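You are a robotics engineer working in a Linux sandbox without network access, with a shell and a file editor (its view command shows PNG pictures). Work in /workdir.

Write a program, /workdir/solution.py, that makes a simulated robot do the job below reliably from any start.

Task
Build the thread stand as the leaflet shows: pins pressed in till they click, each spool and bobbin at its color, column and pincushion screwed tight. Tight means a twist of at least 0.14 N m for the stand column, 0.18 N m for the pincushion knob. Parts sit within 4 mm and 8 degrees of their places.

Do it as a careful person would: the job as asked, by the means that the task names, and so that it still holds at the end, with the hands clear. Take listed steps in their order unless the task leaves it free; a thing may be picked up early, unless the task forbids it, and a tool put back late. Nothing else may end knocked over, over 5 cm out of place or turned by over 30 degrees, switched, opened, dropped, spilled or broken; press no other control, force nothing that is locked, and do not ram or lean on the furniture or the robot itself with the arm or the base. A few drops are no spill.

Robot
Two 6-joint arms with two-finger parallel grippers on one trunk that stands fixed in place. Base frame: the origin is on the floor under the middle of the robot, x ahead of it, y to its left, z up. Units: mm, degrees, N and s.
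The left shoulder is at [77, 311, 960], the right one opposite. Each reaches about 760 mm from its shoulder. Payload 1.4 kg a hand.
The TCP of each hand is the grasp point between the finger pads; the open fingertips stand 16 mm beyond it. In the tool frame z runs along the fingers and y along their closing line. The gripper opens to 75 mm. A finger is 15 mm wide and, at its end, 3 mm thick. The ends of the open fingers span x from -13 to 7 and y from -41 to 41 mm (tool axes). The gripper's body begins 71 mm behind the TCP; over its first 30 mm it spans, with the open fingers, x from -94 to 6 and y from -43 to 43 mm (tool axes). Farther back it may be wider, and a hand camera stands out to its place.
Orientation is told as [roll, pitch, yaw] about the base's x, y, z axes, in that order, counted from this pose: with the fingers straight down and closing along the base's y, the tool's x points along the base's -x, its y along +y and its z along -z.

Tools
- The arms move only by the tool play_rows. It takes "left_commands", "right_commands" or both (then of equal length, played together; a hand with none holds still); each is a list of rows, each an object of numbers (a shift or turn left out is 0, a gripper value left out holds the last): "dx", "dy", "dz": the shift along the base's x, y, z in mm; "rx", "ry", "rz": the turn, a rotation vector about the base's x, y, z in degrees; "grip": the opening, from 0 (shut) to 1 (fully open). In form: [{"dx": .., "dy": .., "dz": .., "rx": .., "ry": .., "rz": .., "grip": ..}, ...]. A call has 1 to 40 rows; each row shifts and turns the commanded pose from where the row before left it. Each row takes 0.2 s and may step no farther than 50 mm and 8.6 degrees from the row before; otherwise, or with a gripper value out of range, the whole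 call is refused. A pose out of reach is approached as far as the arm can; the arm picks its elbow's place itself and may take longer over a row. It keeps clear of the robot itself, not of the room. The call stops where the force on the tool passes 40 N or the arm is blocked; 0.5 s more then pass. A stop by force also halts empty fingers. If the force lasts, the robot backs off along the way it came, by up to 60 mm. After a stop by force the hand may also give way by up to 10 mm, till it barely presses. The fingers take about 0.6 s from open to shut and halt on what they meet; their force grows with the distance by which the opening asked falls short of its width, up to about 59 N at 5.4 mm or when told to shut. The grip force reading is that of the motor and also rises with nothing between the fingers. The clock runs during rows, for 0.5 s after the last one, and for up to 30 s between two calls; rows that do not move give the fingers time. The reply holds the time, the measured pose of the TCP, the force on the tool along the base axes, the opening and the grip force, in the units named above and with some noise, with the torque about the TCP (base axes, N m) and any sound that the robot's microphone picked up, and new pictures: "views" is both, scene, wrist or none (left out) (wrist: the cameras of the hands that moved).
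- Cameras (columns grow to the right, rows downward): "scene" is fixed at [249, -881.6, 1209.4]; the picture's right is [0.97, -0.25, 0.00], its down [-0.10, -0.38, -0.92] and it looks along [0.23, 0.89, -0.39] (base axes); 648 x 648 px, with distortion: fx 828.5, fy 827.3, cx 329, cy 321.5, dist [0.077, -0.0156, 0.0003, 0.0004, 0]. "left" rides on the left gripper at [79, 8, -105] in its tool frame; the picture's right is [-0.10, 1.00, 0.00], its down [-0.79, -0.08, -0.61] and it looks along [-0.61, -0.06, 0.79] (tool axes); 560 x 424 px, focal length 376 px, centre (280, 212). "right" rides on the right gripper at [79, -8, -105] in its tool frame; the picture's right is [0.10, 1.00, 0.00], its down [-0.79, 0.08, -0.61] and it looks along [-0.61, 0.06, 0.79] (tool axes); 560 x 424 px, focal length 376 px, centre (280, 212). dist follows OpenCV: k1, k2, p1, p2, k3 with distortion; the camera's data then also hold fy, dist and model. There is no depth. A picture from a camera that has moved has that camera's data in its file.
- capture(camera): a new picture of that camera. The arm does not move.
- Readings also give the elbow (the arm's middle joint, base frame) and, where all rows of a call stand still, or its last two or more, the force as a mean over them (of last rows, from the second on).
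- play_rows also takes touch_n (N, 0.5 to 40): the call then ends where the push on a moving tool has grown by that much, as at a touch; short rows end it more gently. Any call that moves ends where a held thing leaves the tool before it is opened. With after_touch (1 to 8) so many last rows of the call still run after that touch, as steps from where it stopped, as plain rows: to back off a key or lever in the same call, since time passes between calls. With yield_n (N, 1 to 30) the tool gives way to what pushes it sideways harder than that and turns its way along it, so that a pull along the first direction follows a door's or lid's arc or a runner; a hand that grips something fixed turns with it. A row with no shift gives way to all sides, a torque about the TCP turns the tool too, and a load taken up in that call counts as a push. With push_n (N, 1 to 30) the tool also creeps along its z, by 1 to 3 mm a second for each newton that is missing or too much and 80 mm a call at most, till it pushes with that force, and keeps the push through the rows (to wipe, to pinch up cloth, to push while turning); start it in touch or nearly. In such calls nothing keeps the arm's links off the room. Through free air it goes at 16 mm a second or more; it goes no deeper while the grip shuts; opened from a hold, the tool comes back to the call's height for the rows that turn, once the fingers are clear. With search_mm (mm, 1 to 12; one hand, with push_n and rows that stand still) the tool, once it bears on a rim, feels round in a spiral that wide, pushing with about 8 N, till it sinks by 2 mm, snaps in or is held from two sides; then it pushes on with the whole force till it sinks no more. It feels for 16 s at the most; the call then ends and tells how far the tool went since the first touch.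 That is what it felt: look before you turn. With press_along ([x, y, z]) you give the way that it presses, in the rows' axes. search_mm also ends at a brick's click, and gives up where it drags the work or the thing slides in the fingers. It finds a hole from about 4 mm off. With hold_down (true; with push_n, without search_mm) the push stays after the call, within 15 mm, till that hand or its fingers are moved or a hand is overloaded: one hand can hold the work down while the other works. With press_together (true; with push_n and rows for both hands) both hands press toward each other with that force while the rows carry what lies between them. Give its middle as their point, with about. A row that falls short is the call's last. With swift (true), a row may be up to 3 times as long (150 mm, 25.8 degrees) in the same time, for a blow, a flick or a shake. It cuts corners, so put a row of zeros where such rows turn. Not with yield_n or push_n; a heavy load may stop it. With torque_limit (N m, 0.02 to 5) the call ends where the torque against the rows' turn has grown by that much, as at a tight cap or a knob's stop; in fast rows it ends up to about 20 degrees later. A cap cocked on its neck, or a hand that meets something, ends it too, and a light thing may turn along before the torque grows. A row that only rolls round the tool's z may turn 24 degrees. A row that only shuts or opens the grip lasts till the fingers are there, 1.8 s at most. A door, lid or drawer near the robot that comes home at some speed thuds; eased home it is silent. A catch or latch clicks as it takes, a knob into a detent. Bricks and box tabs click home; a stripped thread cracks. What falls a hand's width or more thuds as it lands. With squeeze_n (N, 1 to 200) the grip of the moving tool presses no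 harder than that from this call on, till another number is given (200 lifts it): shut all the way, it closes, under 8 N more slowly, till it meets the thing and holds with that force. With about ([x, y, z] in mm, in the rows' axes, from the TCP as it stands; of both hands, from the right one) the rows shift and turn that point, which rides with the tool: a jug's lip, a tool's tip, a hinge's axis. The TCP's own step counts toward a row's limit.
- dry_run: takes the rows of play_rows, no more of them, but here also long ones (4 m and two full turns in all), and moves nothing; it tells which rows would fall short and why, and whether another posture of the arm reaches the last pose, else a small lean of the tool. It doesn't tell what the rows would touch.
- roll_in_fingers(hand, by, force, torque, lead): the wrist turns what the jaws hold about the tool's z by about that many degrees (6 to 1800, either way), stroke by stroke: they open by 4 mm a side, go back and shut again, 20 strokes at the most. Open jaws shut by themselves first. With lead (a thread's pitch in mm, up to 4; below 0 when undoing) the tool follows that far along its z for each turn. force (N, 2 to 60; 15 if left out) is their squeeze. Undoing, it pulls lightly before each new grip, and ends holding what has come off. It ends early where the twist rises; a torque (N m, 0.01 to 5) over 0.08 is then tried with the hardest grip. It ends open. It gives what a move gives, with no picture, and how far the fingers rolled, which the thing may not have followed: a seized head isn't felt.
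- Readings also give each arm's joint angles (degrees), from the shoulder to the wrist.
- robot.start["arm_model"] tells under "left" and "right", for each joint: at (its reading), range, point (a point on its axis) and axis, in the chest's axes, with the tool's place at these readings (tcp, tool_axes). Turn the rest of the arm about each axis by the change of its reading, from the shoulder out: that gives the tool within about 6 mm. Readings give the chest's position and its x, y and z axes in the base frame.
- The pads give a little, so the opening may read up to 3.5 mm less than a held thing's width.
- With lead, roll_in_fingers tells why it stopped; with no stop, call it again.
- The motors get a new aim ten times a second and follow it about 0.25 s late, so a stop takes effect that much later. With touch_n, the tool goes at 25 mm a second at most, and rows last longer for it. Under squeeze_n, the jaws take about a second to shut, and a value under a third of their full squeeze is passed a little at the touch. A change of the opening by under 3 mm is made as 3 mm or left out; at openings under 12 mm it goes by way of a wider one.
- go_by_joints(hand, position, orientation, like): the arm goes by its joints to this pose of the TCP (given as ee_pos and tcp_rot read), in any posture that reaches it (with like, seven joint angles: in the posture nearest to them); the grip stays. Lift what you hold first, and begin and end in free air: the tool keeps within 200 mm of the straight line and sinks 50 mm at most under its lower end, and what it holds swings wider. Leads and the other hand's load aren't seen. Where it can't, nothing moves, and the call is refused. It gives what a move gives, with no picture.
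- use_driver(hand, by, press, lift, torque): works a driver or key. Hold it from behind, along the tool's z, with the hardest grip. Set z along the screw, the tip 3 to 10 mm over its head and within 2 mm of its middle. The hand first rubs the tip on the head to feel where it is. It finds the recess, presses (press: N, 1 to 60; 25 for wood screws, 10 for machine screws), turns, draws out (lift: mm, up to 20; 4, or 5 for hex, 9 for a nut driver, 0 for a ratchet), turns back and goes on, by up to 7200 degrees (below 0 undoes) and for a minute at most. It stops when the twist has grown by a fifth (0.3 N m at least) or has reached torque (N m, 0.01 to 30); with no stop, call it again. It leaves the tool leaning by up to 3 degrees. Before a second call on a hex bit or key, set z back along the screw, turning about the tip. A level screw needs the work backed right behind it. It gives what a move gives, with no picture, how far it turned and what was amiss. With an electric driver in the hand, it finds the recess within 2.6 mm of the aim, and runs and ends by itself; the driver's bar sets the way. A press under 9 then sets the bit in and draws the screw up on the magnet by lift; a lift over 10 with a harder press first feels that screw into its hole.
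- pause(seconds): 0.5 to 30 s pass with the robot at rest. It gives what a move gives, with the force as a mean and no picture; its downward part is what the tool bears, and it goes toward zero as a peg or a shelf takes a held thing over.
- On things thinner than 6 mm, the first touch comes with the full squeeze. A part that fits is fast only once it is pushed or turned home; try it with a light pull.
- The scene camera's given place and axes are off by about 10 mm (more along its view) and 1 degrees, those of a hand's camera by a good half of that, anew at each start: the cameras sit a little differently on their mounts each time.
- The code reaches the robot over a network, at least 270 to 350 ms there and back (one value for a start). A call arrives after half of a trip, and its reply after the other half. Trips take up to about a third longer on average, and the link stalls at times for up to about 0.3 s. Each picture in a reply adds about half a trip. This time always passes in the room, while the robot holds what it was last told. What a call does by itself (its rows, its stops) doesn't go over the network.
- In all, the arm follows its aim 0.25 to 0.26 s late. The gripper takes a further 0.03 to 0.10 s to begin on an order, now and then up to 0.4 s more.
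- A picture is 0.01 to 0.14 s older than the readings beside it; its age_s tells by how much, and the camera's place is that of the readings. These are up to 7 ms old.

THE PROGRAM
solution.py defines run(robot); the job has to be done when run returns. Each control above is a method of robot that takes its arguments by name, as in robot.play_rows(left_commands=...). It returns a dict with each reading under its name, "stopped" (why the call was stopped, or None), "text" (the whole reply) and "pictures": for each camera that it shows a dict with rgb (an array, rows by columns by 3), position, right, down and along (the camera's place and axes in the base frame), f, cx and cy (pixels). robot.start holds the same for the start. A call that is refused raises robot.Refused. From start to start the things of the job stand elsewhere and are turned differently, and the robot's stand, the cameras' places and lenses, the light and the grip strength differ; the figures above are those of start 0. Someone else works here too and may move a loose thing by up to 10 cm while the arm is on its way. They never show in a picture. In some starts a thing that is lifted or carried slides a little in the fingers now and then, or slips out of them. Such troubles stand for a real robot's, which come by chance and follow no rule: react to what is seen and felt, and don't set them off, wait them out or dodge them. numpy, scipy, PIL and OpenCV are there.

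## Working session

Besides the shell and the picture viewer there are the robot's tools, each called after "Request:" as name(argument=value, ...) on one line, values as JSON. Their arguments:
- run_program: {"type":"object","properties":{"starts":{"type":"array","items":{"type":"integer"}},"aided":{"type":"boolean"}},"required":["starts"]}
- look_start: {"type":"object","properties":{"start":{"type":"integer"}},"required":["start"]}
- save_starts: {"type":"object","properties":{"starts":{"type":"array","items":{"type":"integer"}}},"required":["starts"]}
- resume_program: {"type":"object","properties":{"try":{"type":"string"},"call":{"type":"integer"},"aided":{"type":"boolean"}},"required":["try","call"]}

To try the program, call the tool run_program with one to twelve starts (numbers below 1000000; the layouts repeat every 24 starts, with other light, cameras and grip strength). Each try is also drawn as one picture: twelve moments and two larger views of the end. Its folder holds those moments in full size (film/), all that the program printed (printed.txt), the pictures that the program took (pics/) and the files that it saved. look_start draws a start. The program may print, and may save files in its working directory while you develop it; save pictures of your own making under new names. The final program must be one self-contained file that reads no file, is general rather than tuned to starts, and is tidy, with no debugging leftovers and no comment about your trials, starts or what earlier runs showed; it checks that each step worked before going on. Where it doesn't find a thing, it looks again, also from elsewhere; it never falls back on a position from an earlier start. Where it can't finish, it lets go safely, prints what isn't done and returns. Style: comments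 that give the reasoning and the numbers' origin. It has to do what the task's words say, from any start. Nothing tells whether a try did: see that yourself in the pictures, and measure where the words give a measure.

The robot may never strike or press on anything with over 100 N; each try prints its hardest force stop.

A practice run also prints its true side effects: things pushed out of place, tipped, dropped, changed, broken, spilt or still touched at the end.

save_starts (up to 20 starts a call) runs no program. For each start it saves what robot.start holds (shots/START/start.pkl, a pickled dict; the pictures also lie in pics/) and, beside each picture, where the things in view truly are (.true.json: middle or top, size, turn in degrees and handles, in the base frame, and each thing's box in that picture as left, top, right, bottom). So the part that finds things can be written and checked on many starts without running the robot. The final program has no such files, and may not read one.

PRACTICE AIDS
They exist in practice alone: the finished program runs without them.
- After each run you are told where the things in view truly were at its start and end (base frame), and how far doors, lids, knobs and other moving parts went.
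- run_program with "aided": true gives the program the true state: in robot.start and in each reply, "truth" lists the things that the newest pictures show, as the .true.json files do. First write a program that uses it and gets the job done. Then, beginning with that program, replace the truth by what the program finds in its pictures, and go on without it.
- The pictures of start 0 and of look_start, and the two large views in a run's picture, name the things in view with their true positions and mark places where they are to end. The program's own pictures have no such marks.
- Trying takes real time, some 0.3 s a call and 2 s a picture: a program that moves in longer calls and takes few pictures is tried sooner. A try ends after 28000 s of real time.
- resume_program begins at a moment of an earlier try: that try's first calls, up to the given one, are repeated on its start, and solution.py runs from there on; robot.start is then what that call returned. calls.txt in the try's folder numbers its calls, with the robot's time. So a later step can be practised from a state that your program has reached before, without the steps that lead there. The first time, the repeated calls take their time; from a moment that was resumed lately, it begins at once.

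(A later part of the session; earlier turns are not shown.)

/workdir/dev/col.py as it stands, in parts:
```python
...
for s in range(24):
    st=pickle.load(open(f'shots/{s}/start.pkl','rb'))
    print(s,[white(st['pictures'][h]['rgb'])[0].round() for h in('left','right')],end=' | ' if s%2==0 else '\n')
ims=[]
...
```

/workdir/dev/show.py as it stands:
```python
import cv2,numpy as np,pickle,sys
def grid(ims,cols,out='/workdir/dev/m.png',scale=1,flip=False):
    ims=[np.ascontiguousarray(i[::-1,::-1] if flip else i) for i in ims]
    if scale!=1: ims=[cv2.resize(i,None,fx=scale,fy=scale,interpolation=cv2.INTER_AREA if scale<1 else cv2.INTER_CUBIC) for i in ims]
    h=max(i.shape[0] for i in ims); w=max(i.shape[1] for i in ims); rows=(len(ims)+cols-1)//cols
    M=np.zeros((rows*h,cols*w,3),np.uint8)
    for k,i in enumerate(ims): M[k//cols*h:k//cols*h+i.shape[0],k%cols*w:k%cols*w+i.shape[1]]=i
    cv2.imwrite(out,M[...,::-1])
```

```bash
cd /workdir && ls start0/pics shots/0 shots/0/pics && python3 -c "
import json
d=json.load(open('shots/0/pics/000_scene.true.json'))
print(json.dumps(d)[:3500])
"
```

```text
shots/0:
pics
start.pkl

shots/0/pics:
000_left.json
000_left.png
000_left.true.json
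000_right.json
000_right.png
000_right.true.json
000_scene.json
000_scene.png
000_scene.true.json

start0/pics:
000_left.json
000_left.png
000_right.json
000_right.png
000_scene.json
000_scene.png
{"time_s": 0.0, "things": [{"name": "thread stand base", "centre": [519.0, 32.0, 767.0], "size": [164.0, 164.0, 35.0], "yaw": 90.0, "tilt": 0, "foot_top_z": [750.0, 785.0], "box": [310, 317, 427, 384]}, {"name": "embroidery spool", "centre": [646.0, 345.0, 772.0], "size": [27.0, 27.0, 45.0], "yaw": -174.0, "tilt": 0, "foot_top_z": [750.0, 795.0], "box": [378, 241, 395, 270]}, {"name": "bobbin", "centre": [502.0, 237.0, 764.0], "size": [20.0, 20.0, 12.0], "yaw": 46.0, "tilt": 0, "foot_top_z": [758.0, 770.0]}, {"name": "embroidery spool", "centre": [540.0, 180.0, 780.0], "size": [27.0, 27.0, 45.0], "yaw": 90.0, "tilt": 0, "foot_top_z": [758.0, 803.0], "box": [340, 275, 359, 311]}, {"name": "bobbin", "centre": [540.0, 300.0, 764.0], "size": [20.0, 20.0, 12.0], "yaw": 90.0, "tilt": 0, "foot_top_z": [758.0, 770.0], "box": [328, 270, 336, 279]}, {"name": "embroidery spool", "centre": [609.0, 186.0, 780.0], "size": [27.0, 27.0, 45.0], "yaw": 144.0, "tilt": 0, "foot_top_z": [758.0, 803.0], "box": [384, 270, 404, 305]}, {"name": "bobbin", "centre": [522.0, 343.0, 764.0], "size": [20.0, 20.0, 12.0], "yaw": 87.0, "tilt": 0, "foot_top_z": [758.0, 770.0]}, {"name": "embroidery spool", "centre": [564.0, 424.0, 763.0], "size": [27.0, 27.0, 45.0], "yaw": -175.0, "tilt": 90, "foot_top_z": [745.0, 782.0], "box": [328, 242, 339, 261]}, {"name": "bobbin", "centre": [451.0, 285.0, 764.0], "size": [20.0, 20.0, 12.0], "yaw": 88.0, "tilt": 0, "foot_top_z": [758.0, 770.0]}, {"name": "embroidery spool", "centre": [616.0, 241.0, 780.0], "size": [27.0, 27.0, 45.0], "yaw": 177.0, "tilt": 0, "foot_top_z": [758.0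, 803.0], "box": [378, 257, 397, 292]}, {"name": "bobbin", "centre": [480.0, 180.0, 764.0], "size": [20.0, 20.0, 12.0], "yaw": 90.0, "tilt": 0, "foot_top_z": [758.0, 770.0], "box": [301, 300, 316, 313]}, {"name": "notions dish", "centre": [519.0, -138.0, 765.0], "size": [78.0, 78.0, 15.0], "yaw": -131.0, "tilt": 0, "foot_top_z": [758.0, 773.0], "box": [369, 386, 440, 432]}, {"name": "thimble", "centre": [522.0, -342.0, 769.0], "size": [18.0, 18.0, 22.0], "yaw": -97.0, "tilt": 0, "foot_top_z": [758.0, 780.0], "box": [470, 503, 492, 535]}, {"name": "spool pin", "centre": [609.0, -201.0, 799.0], "size": [5.0, 5.0, 75.0], "yaw": 73.0, "tilt": 0, "foot_top_z": [762.0, 837.0], "box": [503, 367, 514, 420]}, {"name": "spool pin", "centre": [598.0, -236.0, 799.0], "size": [5.0, 5.0, 75.0], "yaw": 73.0, "tilt": 0, "foot_top_z": [762.0, 837.0], "box": [508, 383, 519, 439]}, {"name": "spool pin", "centre": [587.0, -271.0, 799.0], "size": [5.0, 5.0, 75.0], "yaw": 73.0, "tilt": 0, "foot_top_z": [762.0, 837.0], "box": [513, 401, 525, 459]}]}
```

View /workdir/start0/pics/000_scene.png

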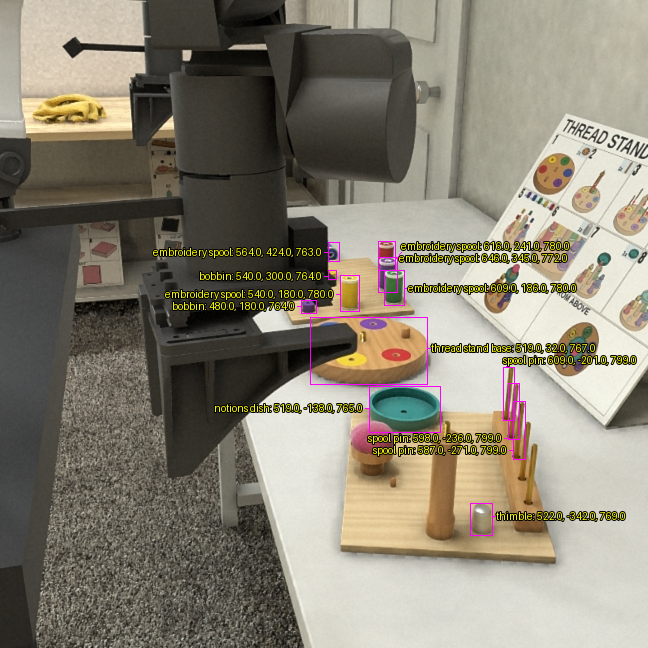

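```bash
cd /workdir && cat > dev/v.py <<'E'
import sys; sys.path.insert(0,'/workdir/dev')
from show import *
def load(s):
    V=pickle.load(open(f'/workdir/runs/009_start{s}/views.pkl','rb'))
    for v in V: v['pic']['rgb']=cv2.imdecode(v['pic']['rgb'],1)
    return V
if __name__=='__main__':
    V=load(int(sys.argv[1])); ids=list(map(int,sys.argv[3:]))
    print([(i,v['h'][0],v['tag']) for i,v in enumerate(V)])
    grid([V[i]['pic']['rgb'] for i in ids],int(sys.argv[2]),flip=True)
E
python3 dev/v.py 4 3 11 12 15 17 20 21
```

```text
[(0, 'l', 'over'), (1, 'l', 'over'), (2, 'l', 'over'), (3, 'l', 'over'), (4, 'l', 'base'), (5, 'l', 'base'), (6, 'l', 'base'), (7, 'l', 'base'), (8, 'l', 'base'), (9, 'l', 'near'), (10, 'l', 'near'), (11, 'r', 'over'), (12, 'r', 'over'), (13, 'r', 'over'), (14, 'r', 'over'), (15, 'r', 'base'), (16, 'r', 'base'), (17, 'r', 'base'), (18, 'r', 'base'), (19, 'r', 'base'), (20, 'r', 'near'), (21, 'r', 'near')]
```

View /workdir/dev/m.png

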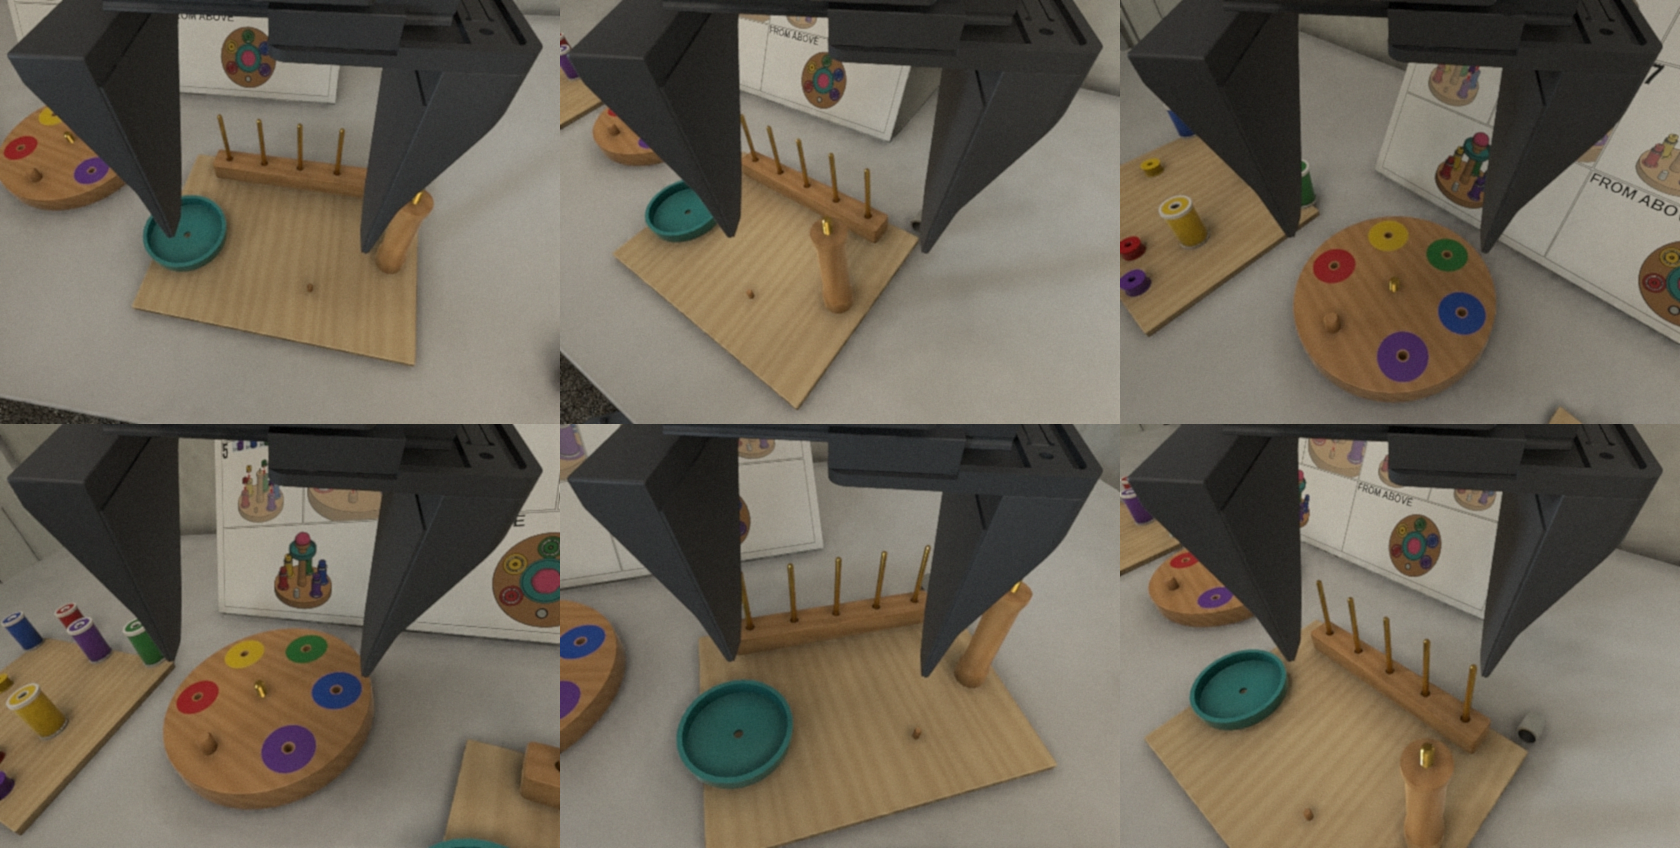

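```bash
cd /workdir && cat > dev/alltruth.py <<'E'
import json,glob,numpy as np,pickle
ALL={}
for s in range(24):
    T={}
    L=[]
    for f in glob.glob(f'/workdir/shots/{s}/pics/*.true.json'): L+=json.load(open(f))['things']
    try:
        for v in pickle.load(open(f'/workdir/runs/009_start{s}/views.pkl','rb')): L+=v['r']['truth']
    except Exception: pass
    for t in L: T[(t['name'],tuple(t['centre']))]=t
    ALL[s]=list(T.values())
if __name__=='__main__':
    print({t['name'] for s in ALL for t in ALL[s]})
    for s in ALL:
        o=f'{s:2d} '
        for n,k in (('base','B'),('column','Col'),('cushion','Cu'),('dish','D'),('thimble','T')):
            ts=[t for t in ALL[s] if n in t['name']]
            o+=f"{k}:"+(' '.join('%d,%d,%d t%d'%(*t['centre'],t['tilt']) for t in ts[:1]) or '-').ljust(18)
        P=np.array([t['centre'] for t in ALL[s] if 'pin' in t['name'] and 'cush' not in t['name']])
        if len(P): o+=f' P{len(P)}: {P[P[:,1].argmax(),:2].astype(int)}..{P[P[:,1].argmin(),:2].astype(int)}'
        print(o)
    for s in ALL:
        print(s,'S',' '.join('%d,%d%s'%(*t['centre'][:2],'' if t['tilt']<3 else '(t%d)'%t['tilt']) for t in ALL[s] if 'embro' in t['name']),'| b',' '.join('%d,%d%s'%(*t['centre'][:2],'' if t['tilt']<3 else '(t%d)'%t['tilt']) for t in ALL[s] if 'bobbin' in t['name']))
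    print([t for s in ALL for t in ALL[s] if 'cushion' in t['name']][:3])
E
python3 dev/alltruth.py
```

```text
{'stand column', 'notions dish', 'thread stand base', 'embroidery spool', 'bobbin', 'thimble', 'spool pin'}
 0 B:519,32,767 t0     Col:-                 Cu:-                 D:519,-138,765 t0   T:522,-342,769 t0    P3: [ 609 -201]..[ 587 -271]
 1 B:490,71,767 t0     Col:-                 Cu:-                 D:375,-133,765 t0   T:418,-293,769 t0    P3: [ 514 -120]..[ 525 -194]
 2 B:512,116,767 t0    Col:-                 Cu:-                 D:400,-56,765 t0    T:363,-266,769 t0    P3: [482 -76]..[ 482 -150]
 3 B:535,5,767 t0      Col:-                 Cu:-                 D:330,-185,765 t0   T:455,-279,769 t0    P3: [ 489 -169]..[ 487 -243]
 4 B:504,-28,767 t0    Col:-                 Cu:-                 D:408,-191,765 t0   T:523,-404,758 t94   P3: [ 493 -216]..[ 490 -289]
 5 B:620,9,767 t0      Col:-                 Cu:-                 D:448,-151,765 t0   T:544,-374,769 t0    P3: [ 568 -191]..[ 565 -265]
 6 B:552,80,767 t0     Col:-                 Cu:-                 D:450,-120,765 t0   T:388,-312,769 t0    P4: [ 527 -130]..[ 522 -241]
 7 B:561,56,767 t0     Col:-                 Cu:-                 D:380,-105,765 t0   T:482,-108,769 t0    P3: [ 522 -123]..[ 526 -196]
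 8 B:525,-6,767 t0     Col:-                 Cu:-                 D:348,-143,765 t0   T:453,-187,769 t0    P3: [ 480 -187]..[ 473 -261]
 9 B:588,-52,767 t0    Col:-                 Cu:-                 D:365,-427,764 t11  T:347,-191,758 t94   P3: [ 533 -232]..[ 533 -306]
10 B:510,95,767 t0     Col:-                 Cu:-                 D:383,-100,765 t0   T:508,-288,758 t94   P4: [472 -85]..[ 486 -195]
11 B:490,59,767 t0     Col:-                 Cu:-                 D:322,-110,765 t0   T:435,-311,769 t0    P3: [ 477 -134]..[ 474 -208]
12 B:587,143,767 t0    Col:-                 Cu:-                 D:382,-43,765 t0    T:487,-174,769 t0    P3: [527 -85]..[ 516 -158]
13 B:439,111,767 t0    Col:-                 Cu:-                 D:368,-122,765 t0   T:445,-231,769 t0    P3: [482 -98]..[ 485 -172]
14 B:528,148,767 t0    Col:-                 Cu:-                 D:410,-51,765 t0    T:557,-186,761 t0    P3: [512 -46]..[ 515 -120]
15 B:617,-32,767 t0    Col:495,-393,812 t0   Cu:-                 D:438,-184,765 t0   T:549,-411,769 t0    P2: [ 571 -334]..[ 572 -371]
16 B:506,51,767 t0     Col:-                 Cu:-                 D:316,-83,765 t12   T:488,-304,769 t0    P3: [ 482 -126]..[ 482 -200]
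17 B:514,9,767 t0      Col:-                 Cu:-                 D:344,-173,765 t0   T:459,-287,769 t0    P3: [ 503 -192]..[ 496 -266]
18 B:480,23,767 t0     Col:-                 Cu:-                 D:363,-157,765 t0   T:443,-321,769 t0    P3: [ 473 -171]..[ 473 -245]
19 B:461,71,767 t0     Col:-                 Cu:-                 D:354,-116,765 t0   T:453,-121,769 t0    P3: [ 504 -141]..[ 480 -249]
20 B:489,112,767 t0    Col:-                 Cu:-                 D:374,-63,765 t0    T:466,-146,769 t0    P3: [516 -66]..[ 523 -139]
21 B:498,-9,767 t0     Col:-                 Cu:-                 D:309,-208,764 t10  T:449,-177,769 t0    P3: [ 482 -176]..[ 482 -250]
22 B:518,125,767 t0    Col:-                 Cu:-                 D:471,-38,765 t0    T:420,-240,769 t0    P3: [552 -65]..[ 556 -139]
23 B:511,38,767 t0     Col:-                 Cu:-                 D:318,-122,762 t7   T:-                  P4: [ 442 -185]..[ 455 -296]
0 S 646,345 540,180 609,186 564,424(t90) 616,241 | b 502,237 540,300 522,343 451,285 480,180
1 S 576,344 490,230 550,230 579,399 550,290 | b 430,290 492,309 479,457 440,383 444,242
2 S 484,433 429,313 505,274 461,518(t90) 503,334 | b 372,339 420,405 411,517 382,391 345,232(t90)
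3 S 480,296 412,180 472,176 549,338 476,236 | b 356,244 420,300 382,341 360,304 352,184
4 S 549,282 426,162 529,124 513,338 518,203 | b 380,190 447,295 359,375 363,234 366,148
5 S 648,288 525,214 629,185 593,422 589,233 | b 480,240 516,337 495,421 454,321 492,167
6 S 550,350 494,240 557,475 516,302 | b 430,290 490,350 466,425 430,329 417,201
7 S 607,331(t90) 466,228 554,242 542,464(t90) 504,277 | b 415,296 490,397 481,447(t27) 467,358 422,243
8 S 500,300 440,180 500,180 547,399 556,240(t90) | b 381,219 421,274 381,420 354,301 368,142(t30)
9 S 588,256 452,164 525,147 573,370 548,188 | b 395,226(t33) 482,274 406,332(t90) 417,267 445,94
10 S 480,394 409,280 536,276(t90) 544,500 496,343 | b 355,346 420,400 361,438 352,394 342,312
11 S 512,350 423,258 476,240 573,416(t90) 502,288 | b 382,284 454,371 390,472 388,320 351,236
12 S 550,400 497,299 618,262(t90) 576,475 521,354 | b 452,320 490,400 406,446 430,400 460,243(t33)
13 S 546,390 440,293 535,269 516,438 519,339 | b 425,345 492,386 424,476 414,421 350,287
14 S 562,449 465,321 565,329 566,537 503,383 | b 408,368(t38) 481,460 421,534 426,467 410,298(t38)
15 S 606,236 528,140 626,139 592,282 598,187 | b 487,175 546,236 473,269 486,235 470,91
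16 S 571,383(t90) 426,227 486,223 525,465(t90) 471,284 | b 413,299 449,374 380,470 406,350 358,265
17 S 575,361(t90) 437,204 500,180 457,423 529,223 | b 352,254 437,336 523,423 370,320 380,180
18 S 500,300 440,180 568,182(t90) 476,369 459,230 | b 380,240 440,300 416,345 355,305 392,178
19 S 575,372(t90) 460,236 514,227 504,472 500,290 | b 380,290 427,319 359,406 411,365 380,230
20 S 609,401(t90) 490,280 550,280 544,483 541,342 | b 406,337 490,400 470,488 430,400 384,308(t90)
21 S 546,312 427,175 522,199 518,419(t90) 500,240 | b 380,240 440,300 408,355 380,313 380,180
22 S 595,435 526,300 611,286 573,509 600,340 | b 490,352 549,445 474,524 495,397 480,280
23 S 500,300 449,168 500,180 541,415 506,252 | b 380,240 399,310 380,360 361,326 362,151
[]
```

```bash
cd /workdir && python3 - <<'E'
import sys; sys.path.insert(0,'dev')
from show import *
ims=[]
for s in range(24):
    st=pickle.load(open(f'shots/{s}/start.pkl','rb'))
    i=st['pictures']['right']['rgb'][::-1,::-1].copy(); cv2.putText(i,str(s),(5,30),0,1,(255,255,0),2); ims.append(i)
grid(ims,6,scale=.55)
E
```

```text
(no output)
```

View /workdir/dev/m.png

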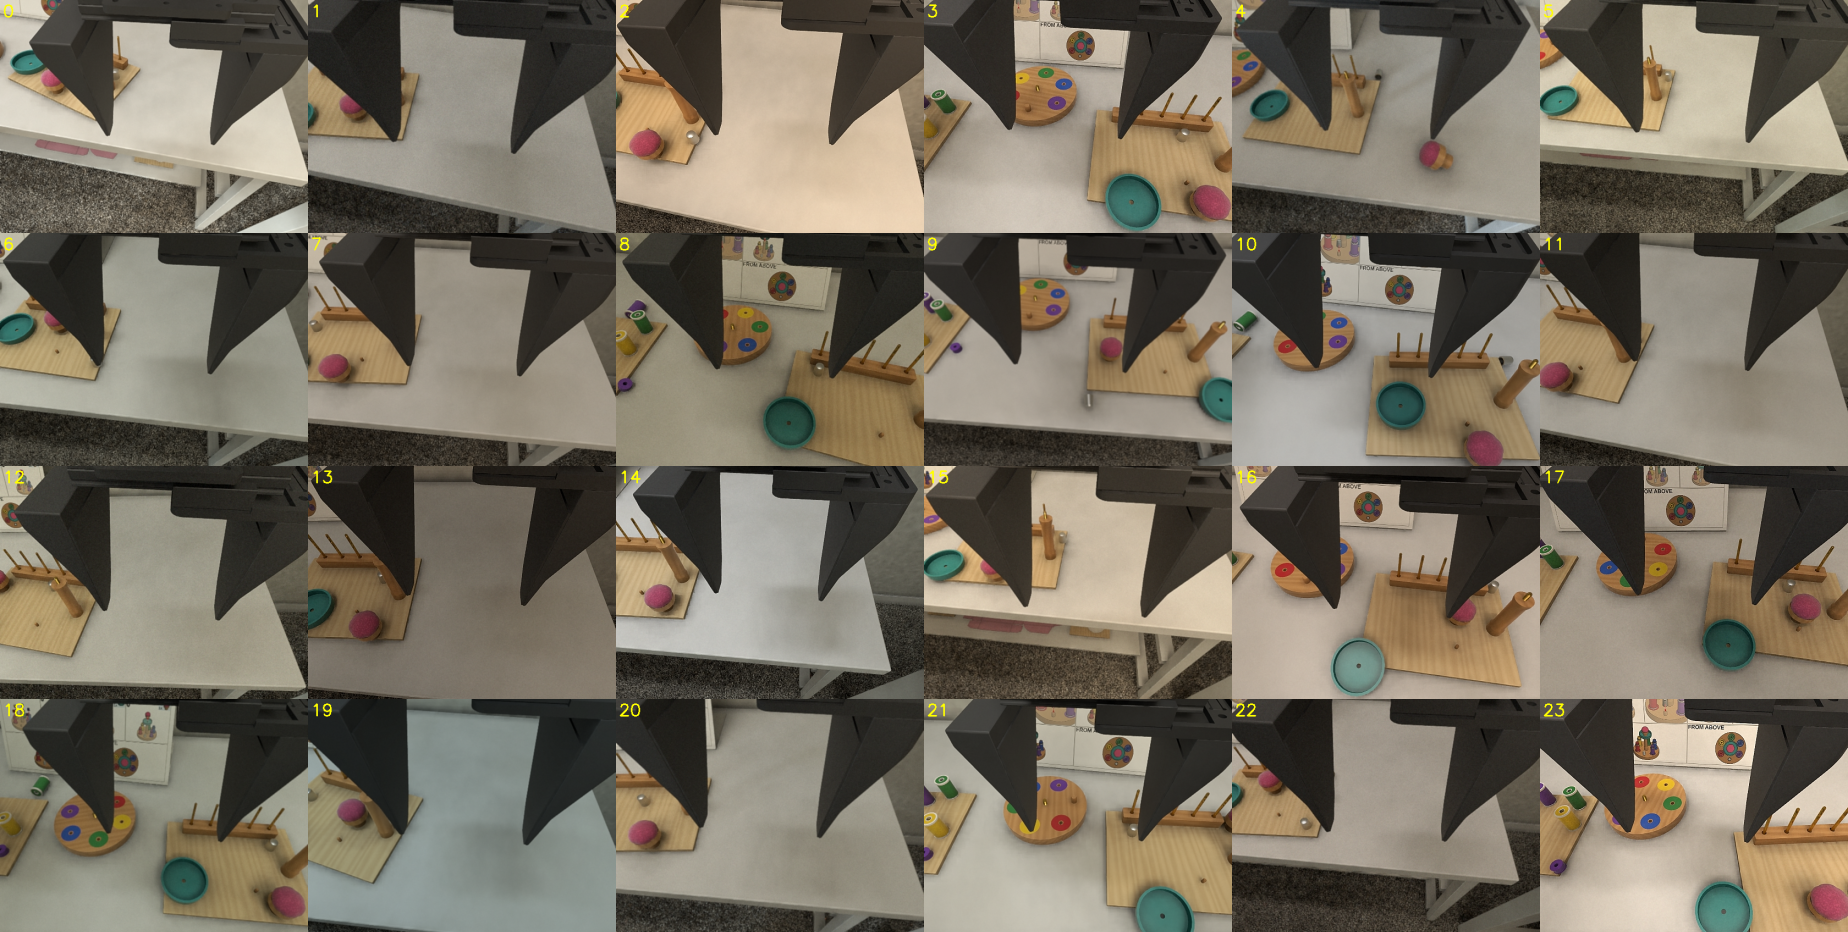

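```bash
cd /workdir
python3 - <<'E'
import sys; sys.path.insert(0,'dev')
from show import *
L=pickle.load(open('runs/006_start5/log.pkl','rb'))
for i,l in enumerate(L):
    r=l['r']; print(i,l.get('h'),l.get('tag'),list(r.get('pictures',{})),r['right_gripper_width'],r['left_gripper_width'],end=' | ')
E
```

```text
0 right  [] 74.9 74.9 | 1 right grip ['right'] 74.9 74.9 | 2 right grip ['right'] 60.1 74.9 | 3 right grip ['right'] 45.0 74.9 | 4 right grip ['right'] 29.9 74.9 | 5 right grip ['right'] 15.1 74.9 | 6 right grip ['right'] 6.0 74.9 | 7 right grip ['right'] 0.0 74.9 | 8 left  [] 0.0 74.9 | 9 left grip ['left'] 0.0 74.9 | 10 left grip ['left'] 0.0 60.1 | 11 left grip ['left'] 0.0 45.0 | 12 left grip ['left'] 0.0 29.9 | 13 left grip ['left'] 0.0 15.1 | 14 left grip ['left'] 0.0 6.0 | 15 left grip ['left'] 0.0 0.0 | 16 right  [] 0.0 0.0 | 17 right  [] 38.0 0.0 | 18 right  [] 38.0 0.0 | 19 left  [] 38.0 0.0 | 20 left  [] 38.0 74.9 | 21 left side ['left'] 38.0 74.9 | 22 right  [] 38.0 74.9 | 23 left side ['left'] 38.0 74.9 | 24 right  [] 38.0 74.9 | 25 left side ['left'] 38.0 74.9 | 26 right  [] 38.0 74.9 | 27 left side ['left'] 38.0 74.9 | 
```

```bash
cd /workdir && python3 - <<'E'
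import sys; sys.path.insert(0,'dev')
from show import *
L=pickle.load(open('runs/006_start5/log.pkl','rb'))
ims=[L[i]['r']['pictures'][L[i]['h']]['rgb'] for i in (1,4,7,21,25,27)]
ims=[(255*(i/255.)**.7).astype(np.uint8) for i in ims]
grid(ims,3,flip=True)
E
```

```text
(no output)
```

View /workdir/dev/m.png

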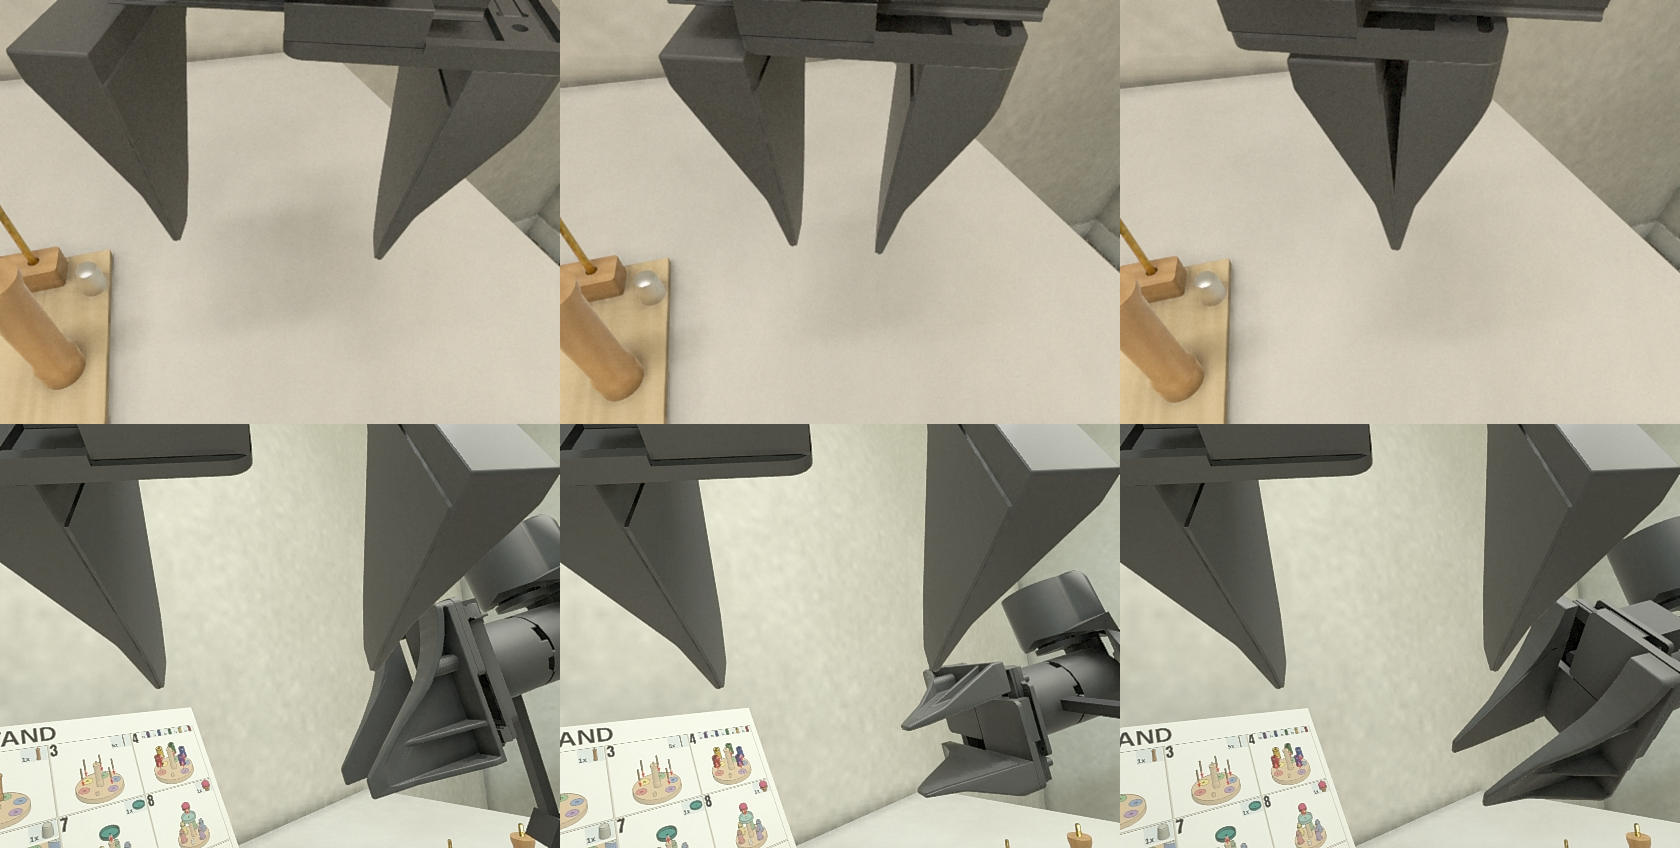

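```bash
cd /workdir && python3 - <<'E'
import sys; sys.path.insert(0,'dev')
from v import *
print({tuple(np.round(pickle.load(open(f'shots/{s}/start.pkl','rb'))['chest position']).tolist()) for s in range(24)})
print({(pickle.load(open(f'shots/{s}/start.pkl','rb'))['pictures'][h]['f']) for s in range(24) for h in('left','right')})
ims=[]
def crops(s,name,n,pick=lambda t:True):
    V=load(s); C=[]
    for v in V:
        for t in v['r']['truth']:
            if name in t['name'] and 'box' in t and pick(t):
                b=t['box']; 
                if min(b)>25 and b[2]<535 and b[3]<400: C.append(((b[2]-b[0])*(b[3]-b[1]),v,b))
    C.sort(key=lambda c:-c[0])
    for _,v,b in C[:n]:
        cx,cy=(b[0]+b[2])/2,(b[1]+b[3])/2; r=max(b[2]-b[0],b[3]-b[1])*.5+14
        M=np.array([[2*r/260,0,cx-r],[0,2*r/260,cy-r]]); i=cv2.warpAffine(v['pic']['rgb'],M,(260,260),flags=cv2.INTER_CUBIC|cv2.WARP_INVERSE_MAP)
        ims.append(np.clip(i*(235./np.percentile(v['pic']['rgb'],98)),0,255).astype(np.uint8))
for s in (4,9,10,8,14,20): crops(s,'thimble',2)
crops(10,'embro',2);crops(10,'embro',2,lambda t:t['tilt']>50);crops(20,'bobbin',2,lambda t:t['tilt']>50);crops(14,'bobbin',2,lambda t:t['tilt']>20);crops(20,'bobbin',1);crops(9,'dish',1);crops(10,'dish',2)
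grid(ims,6,flip=True)
E
```

```text
{(0.0, 0.0, 960.0)}
{376.1}Traceback (most recent call last):
  File "<stdin>", line 20, in <module>
  File "/workdir/dev/show.py", line 5, in grid
    h=max(i.shape[0] for i in ims); w=max(i.shape[1] for i in ims); rows=(len(ims)+cols-1)//cols
ValueError: max() iterable argument is empty
```

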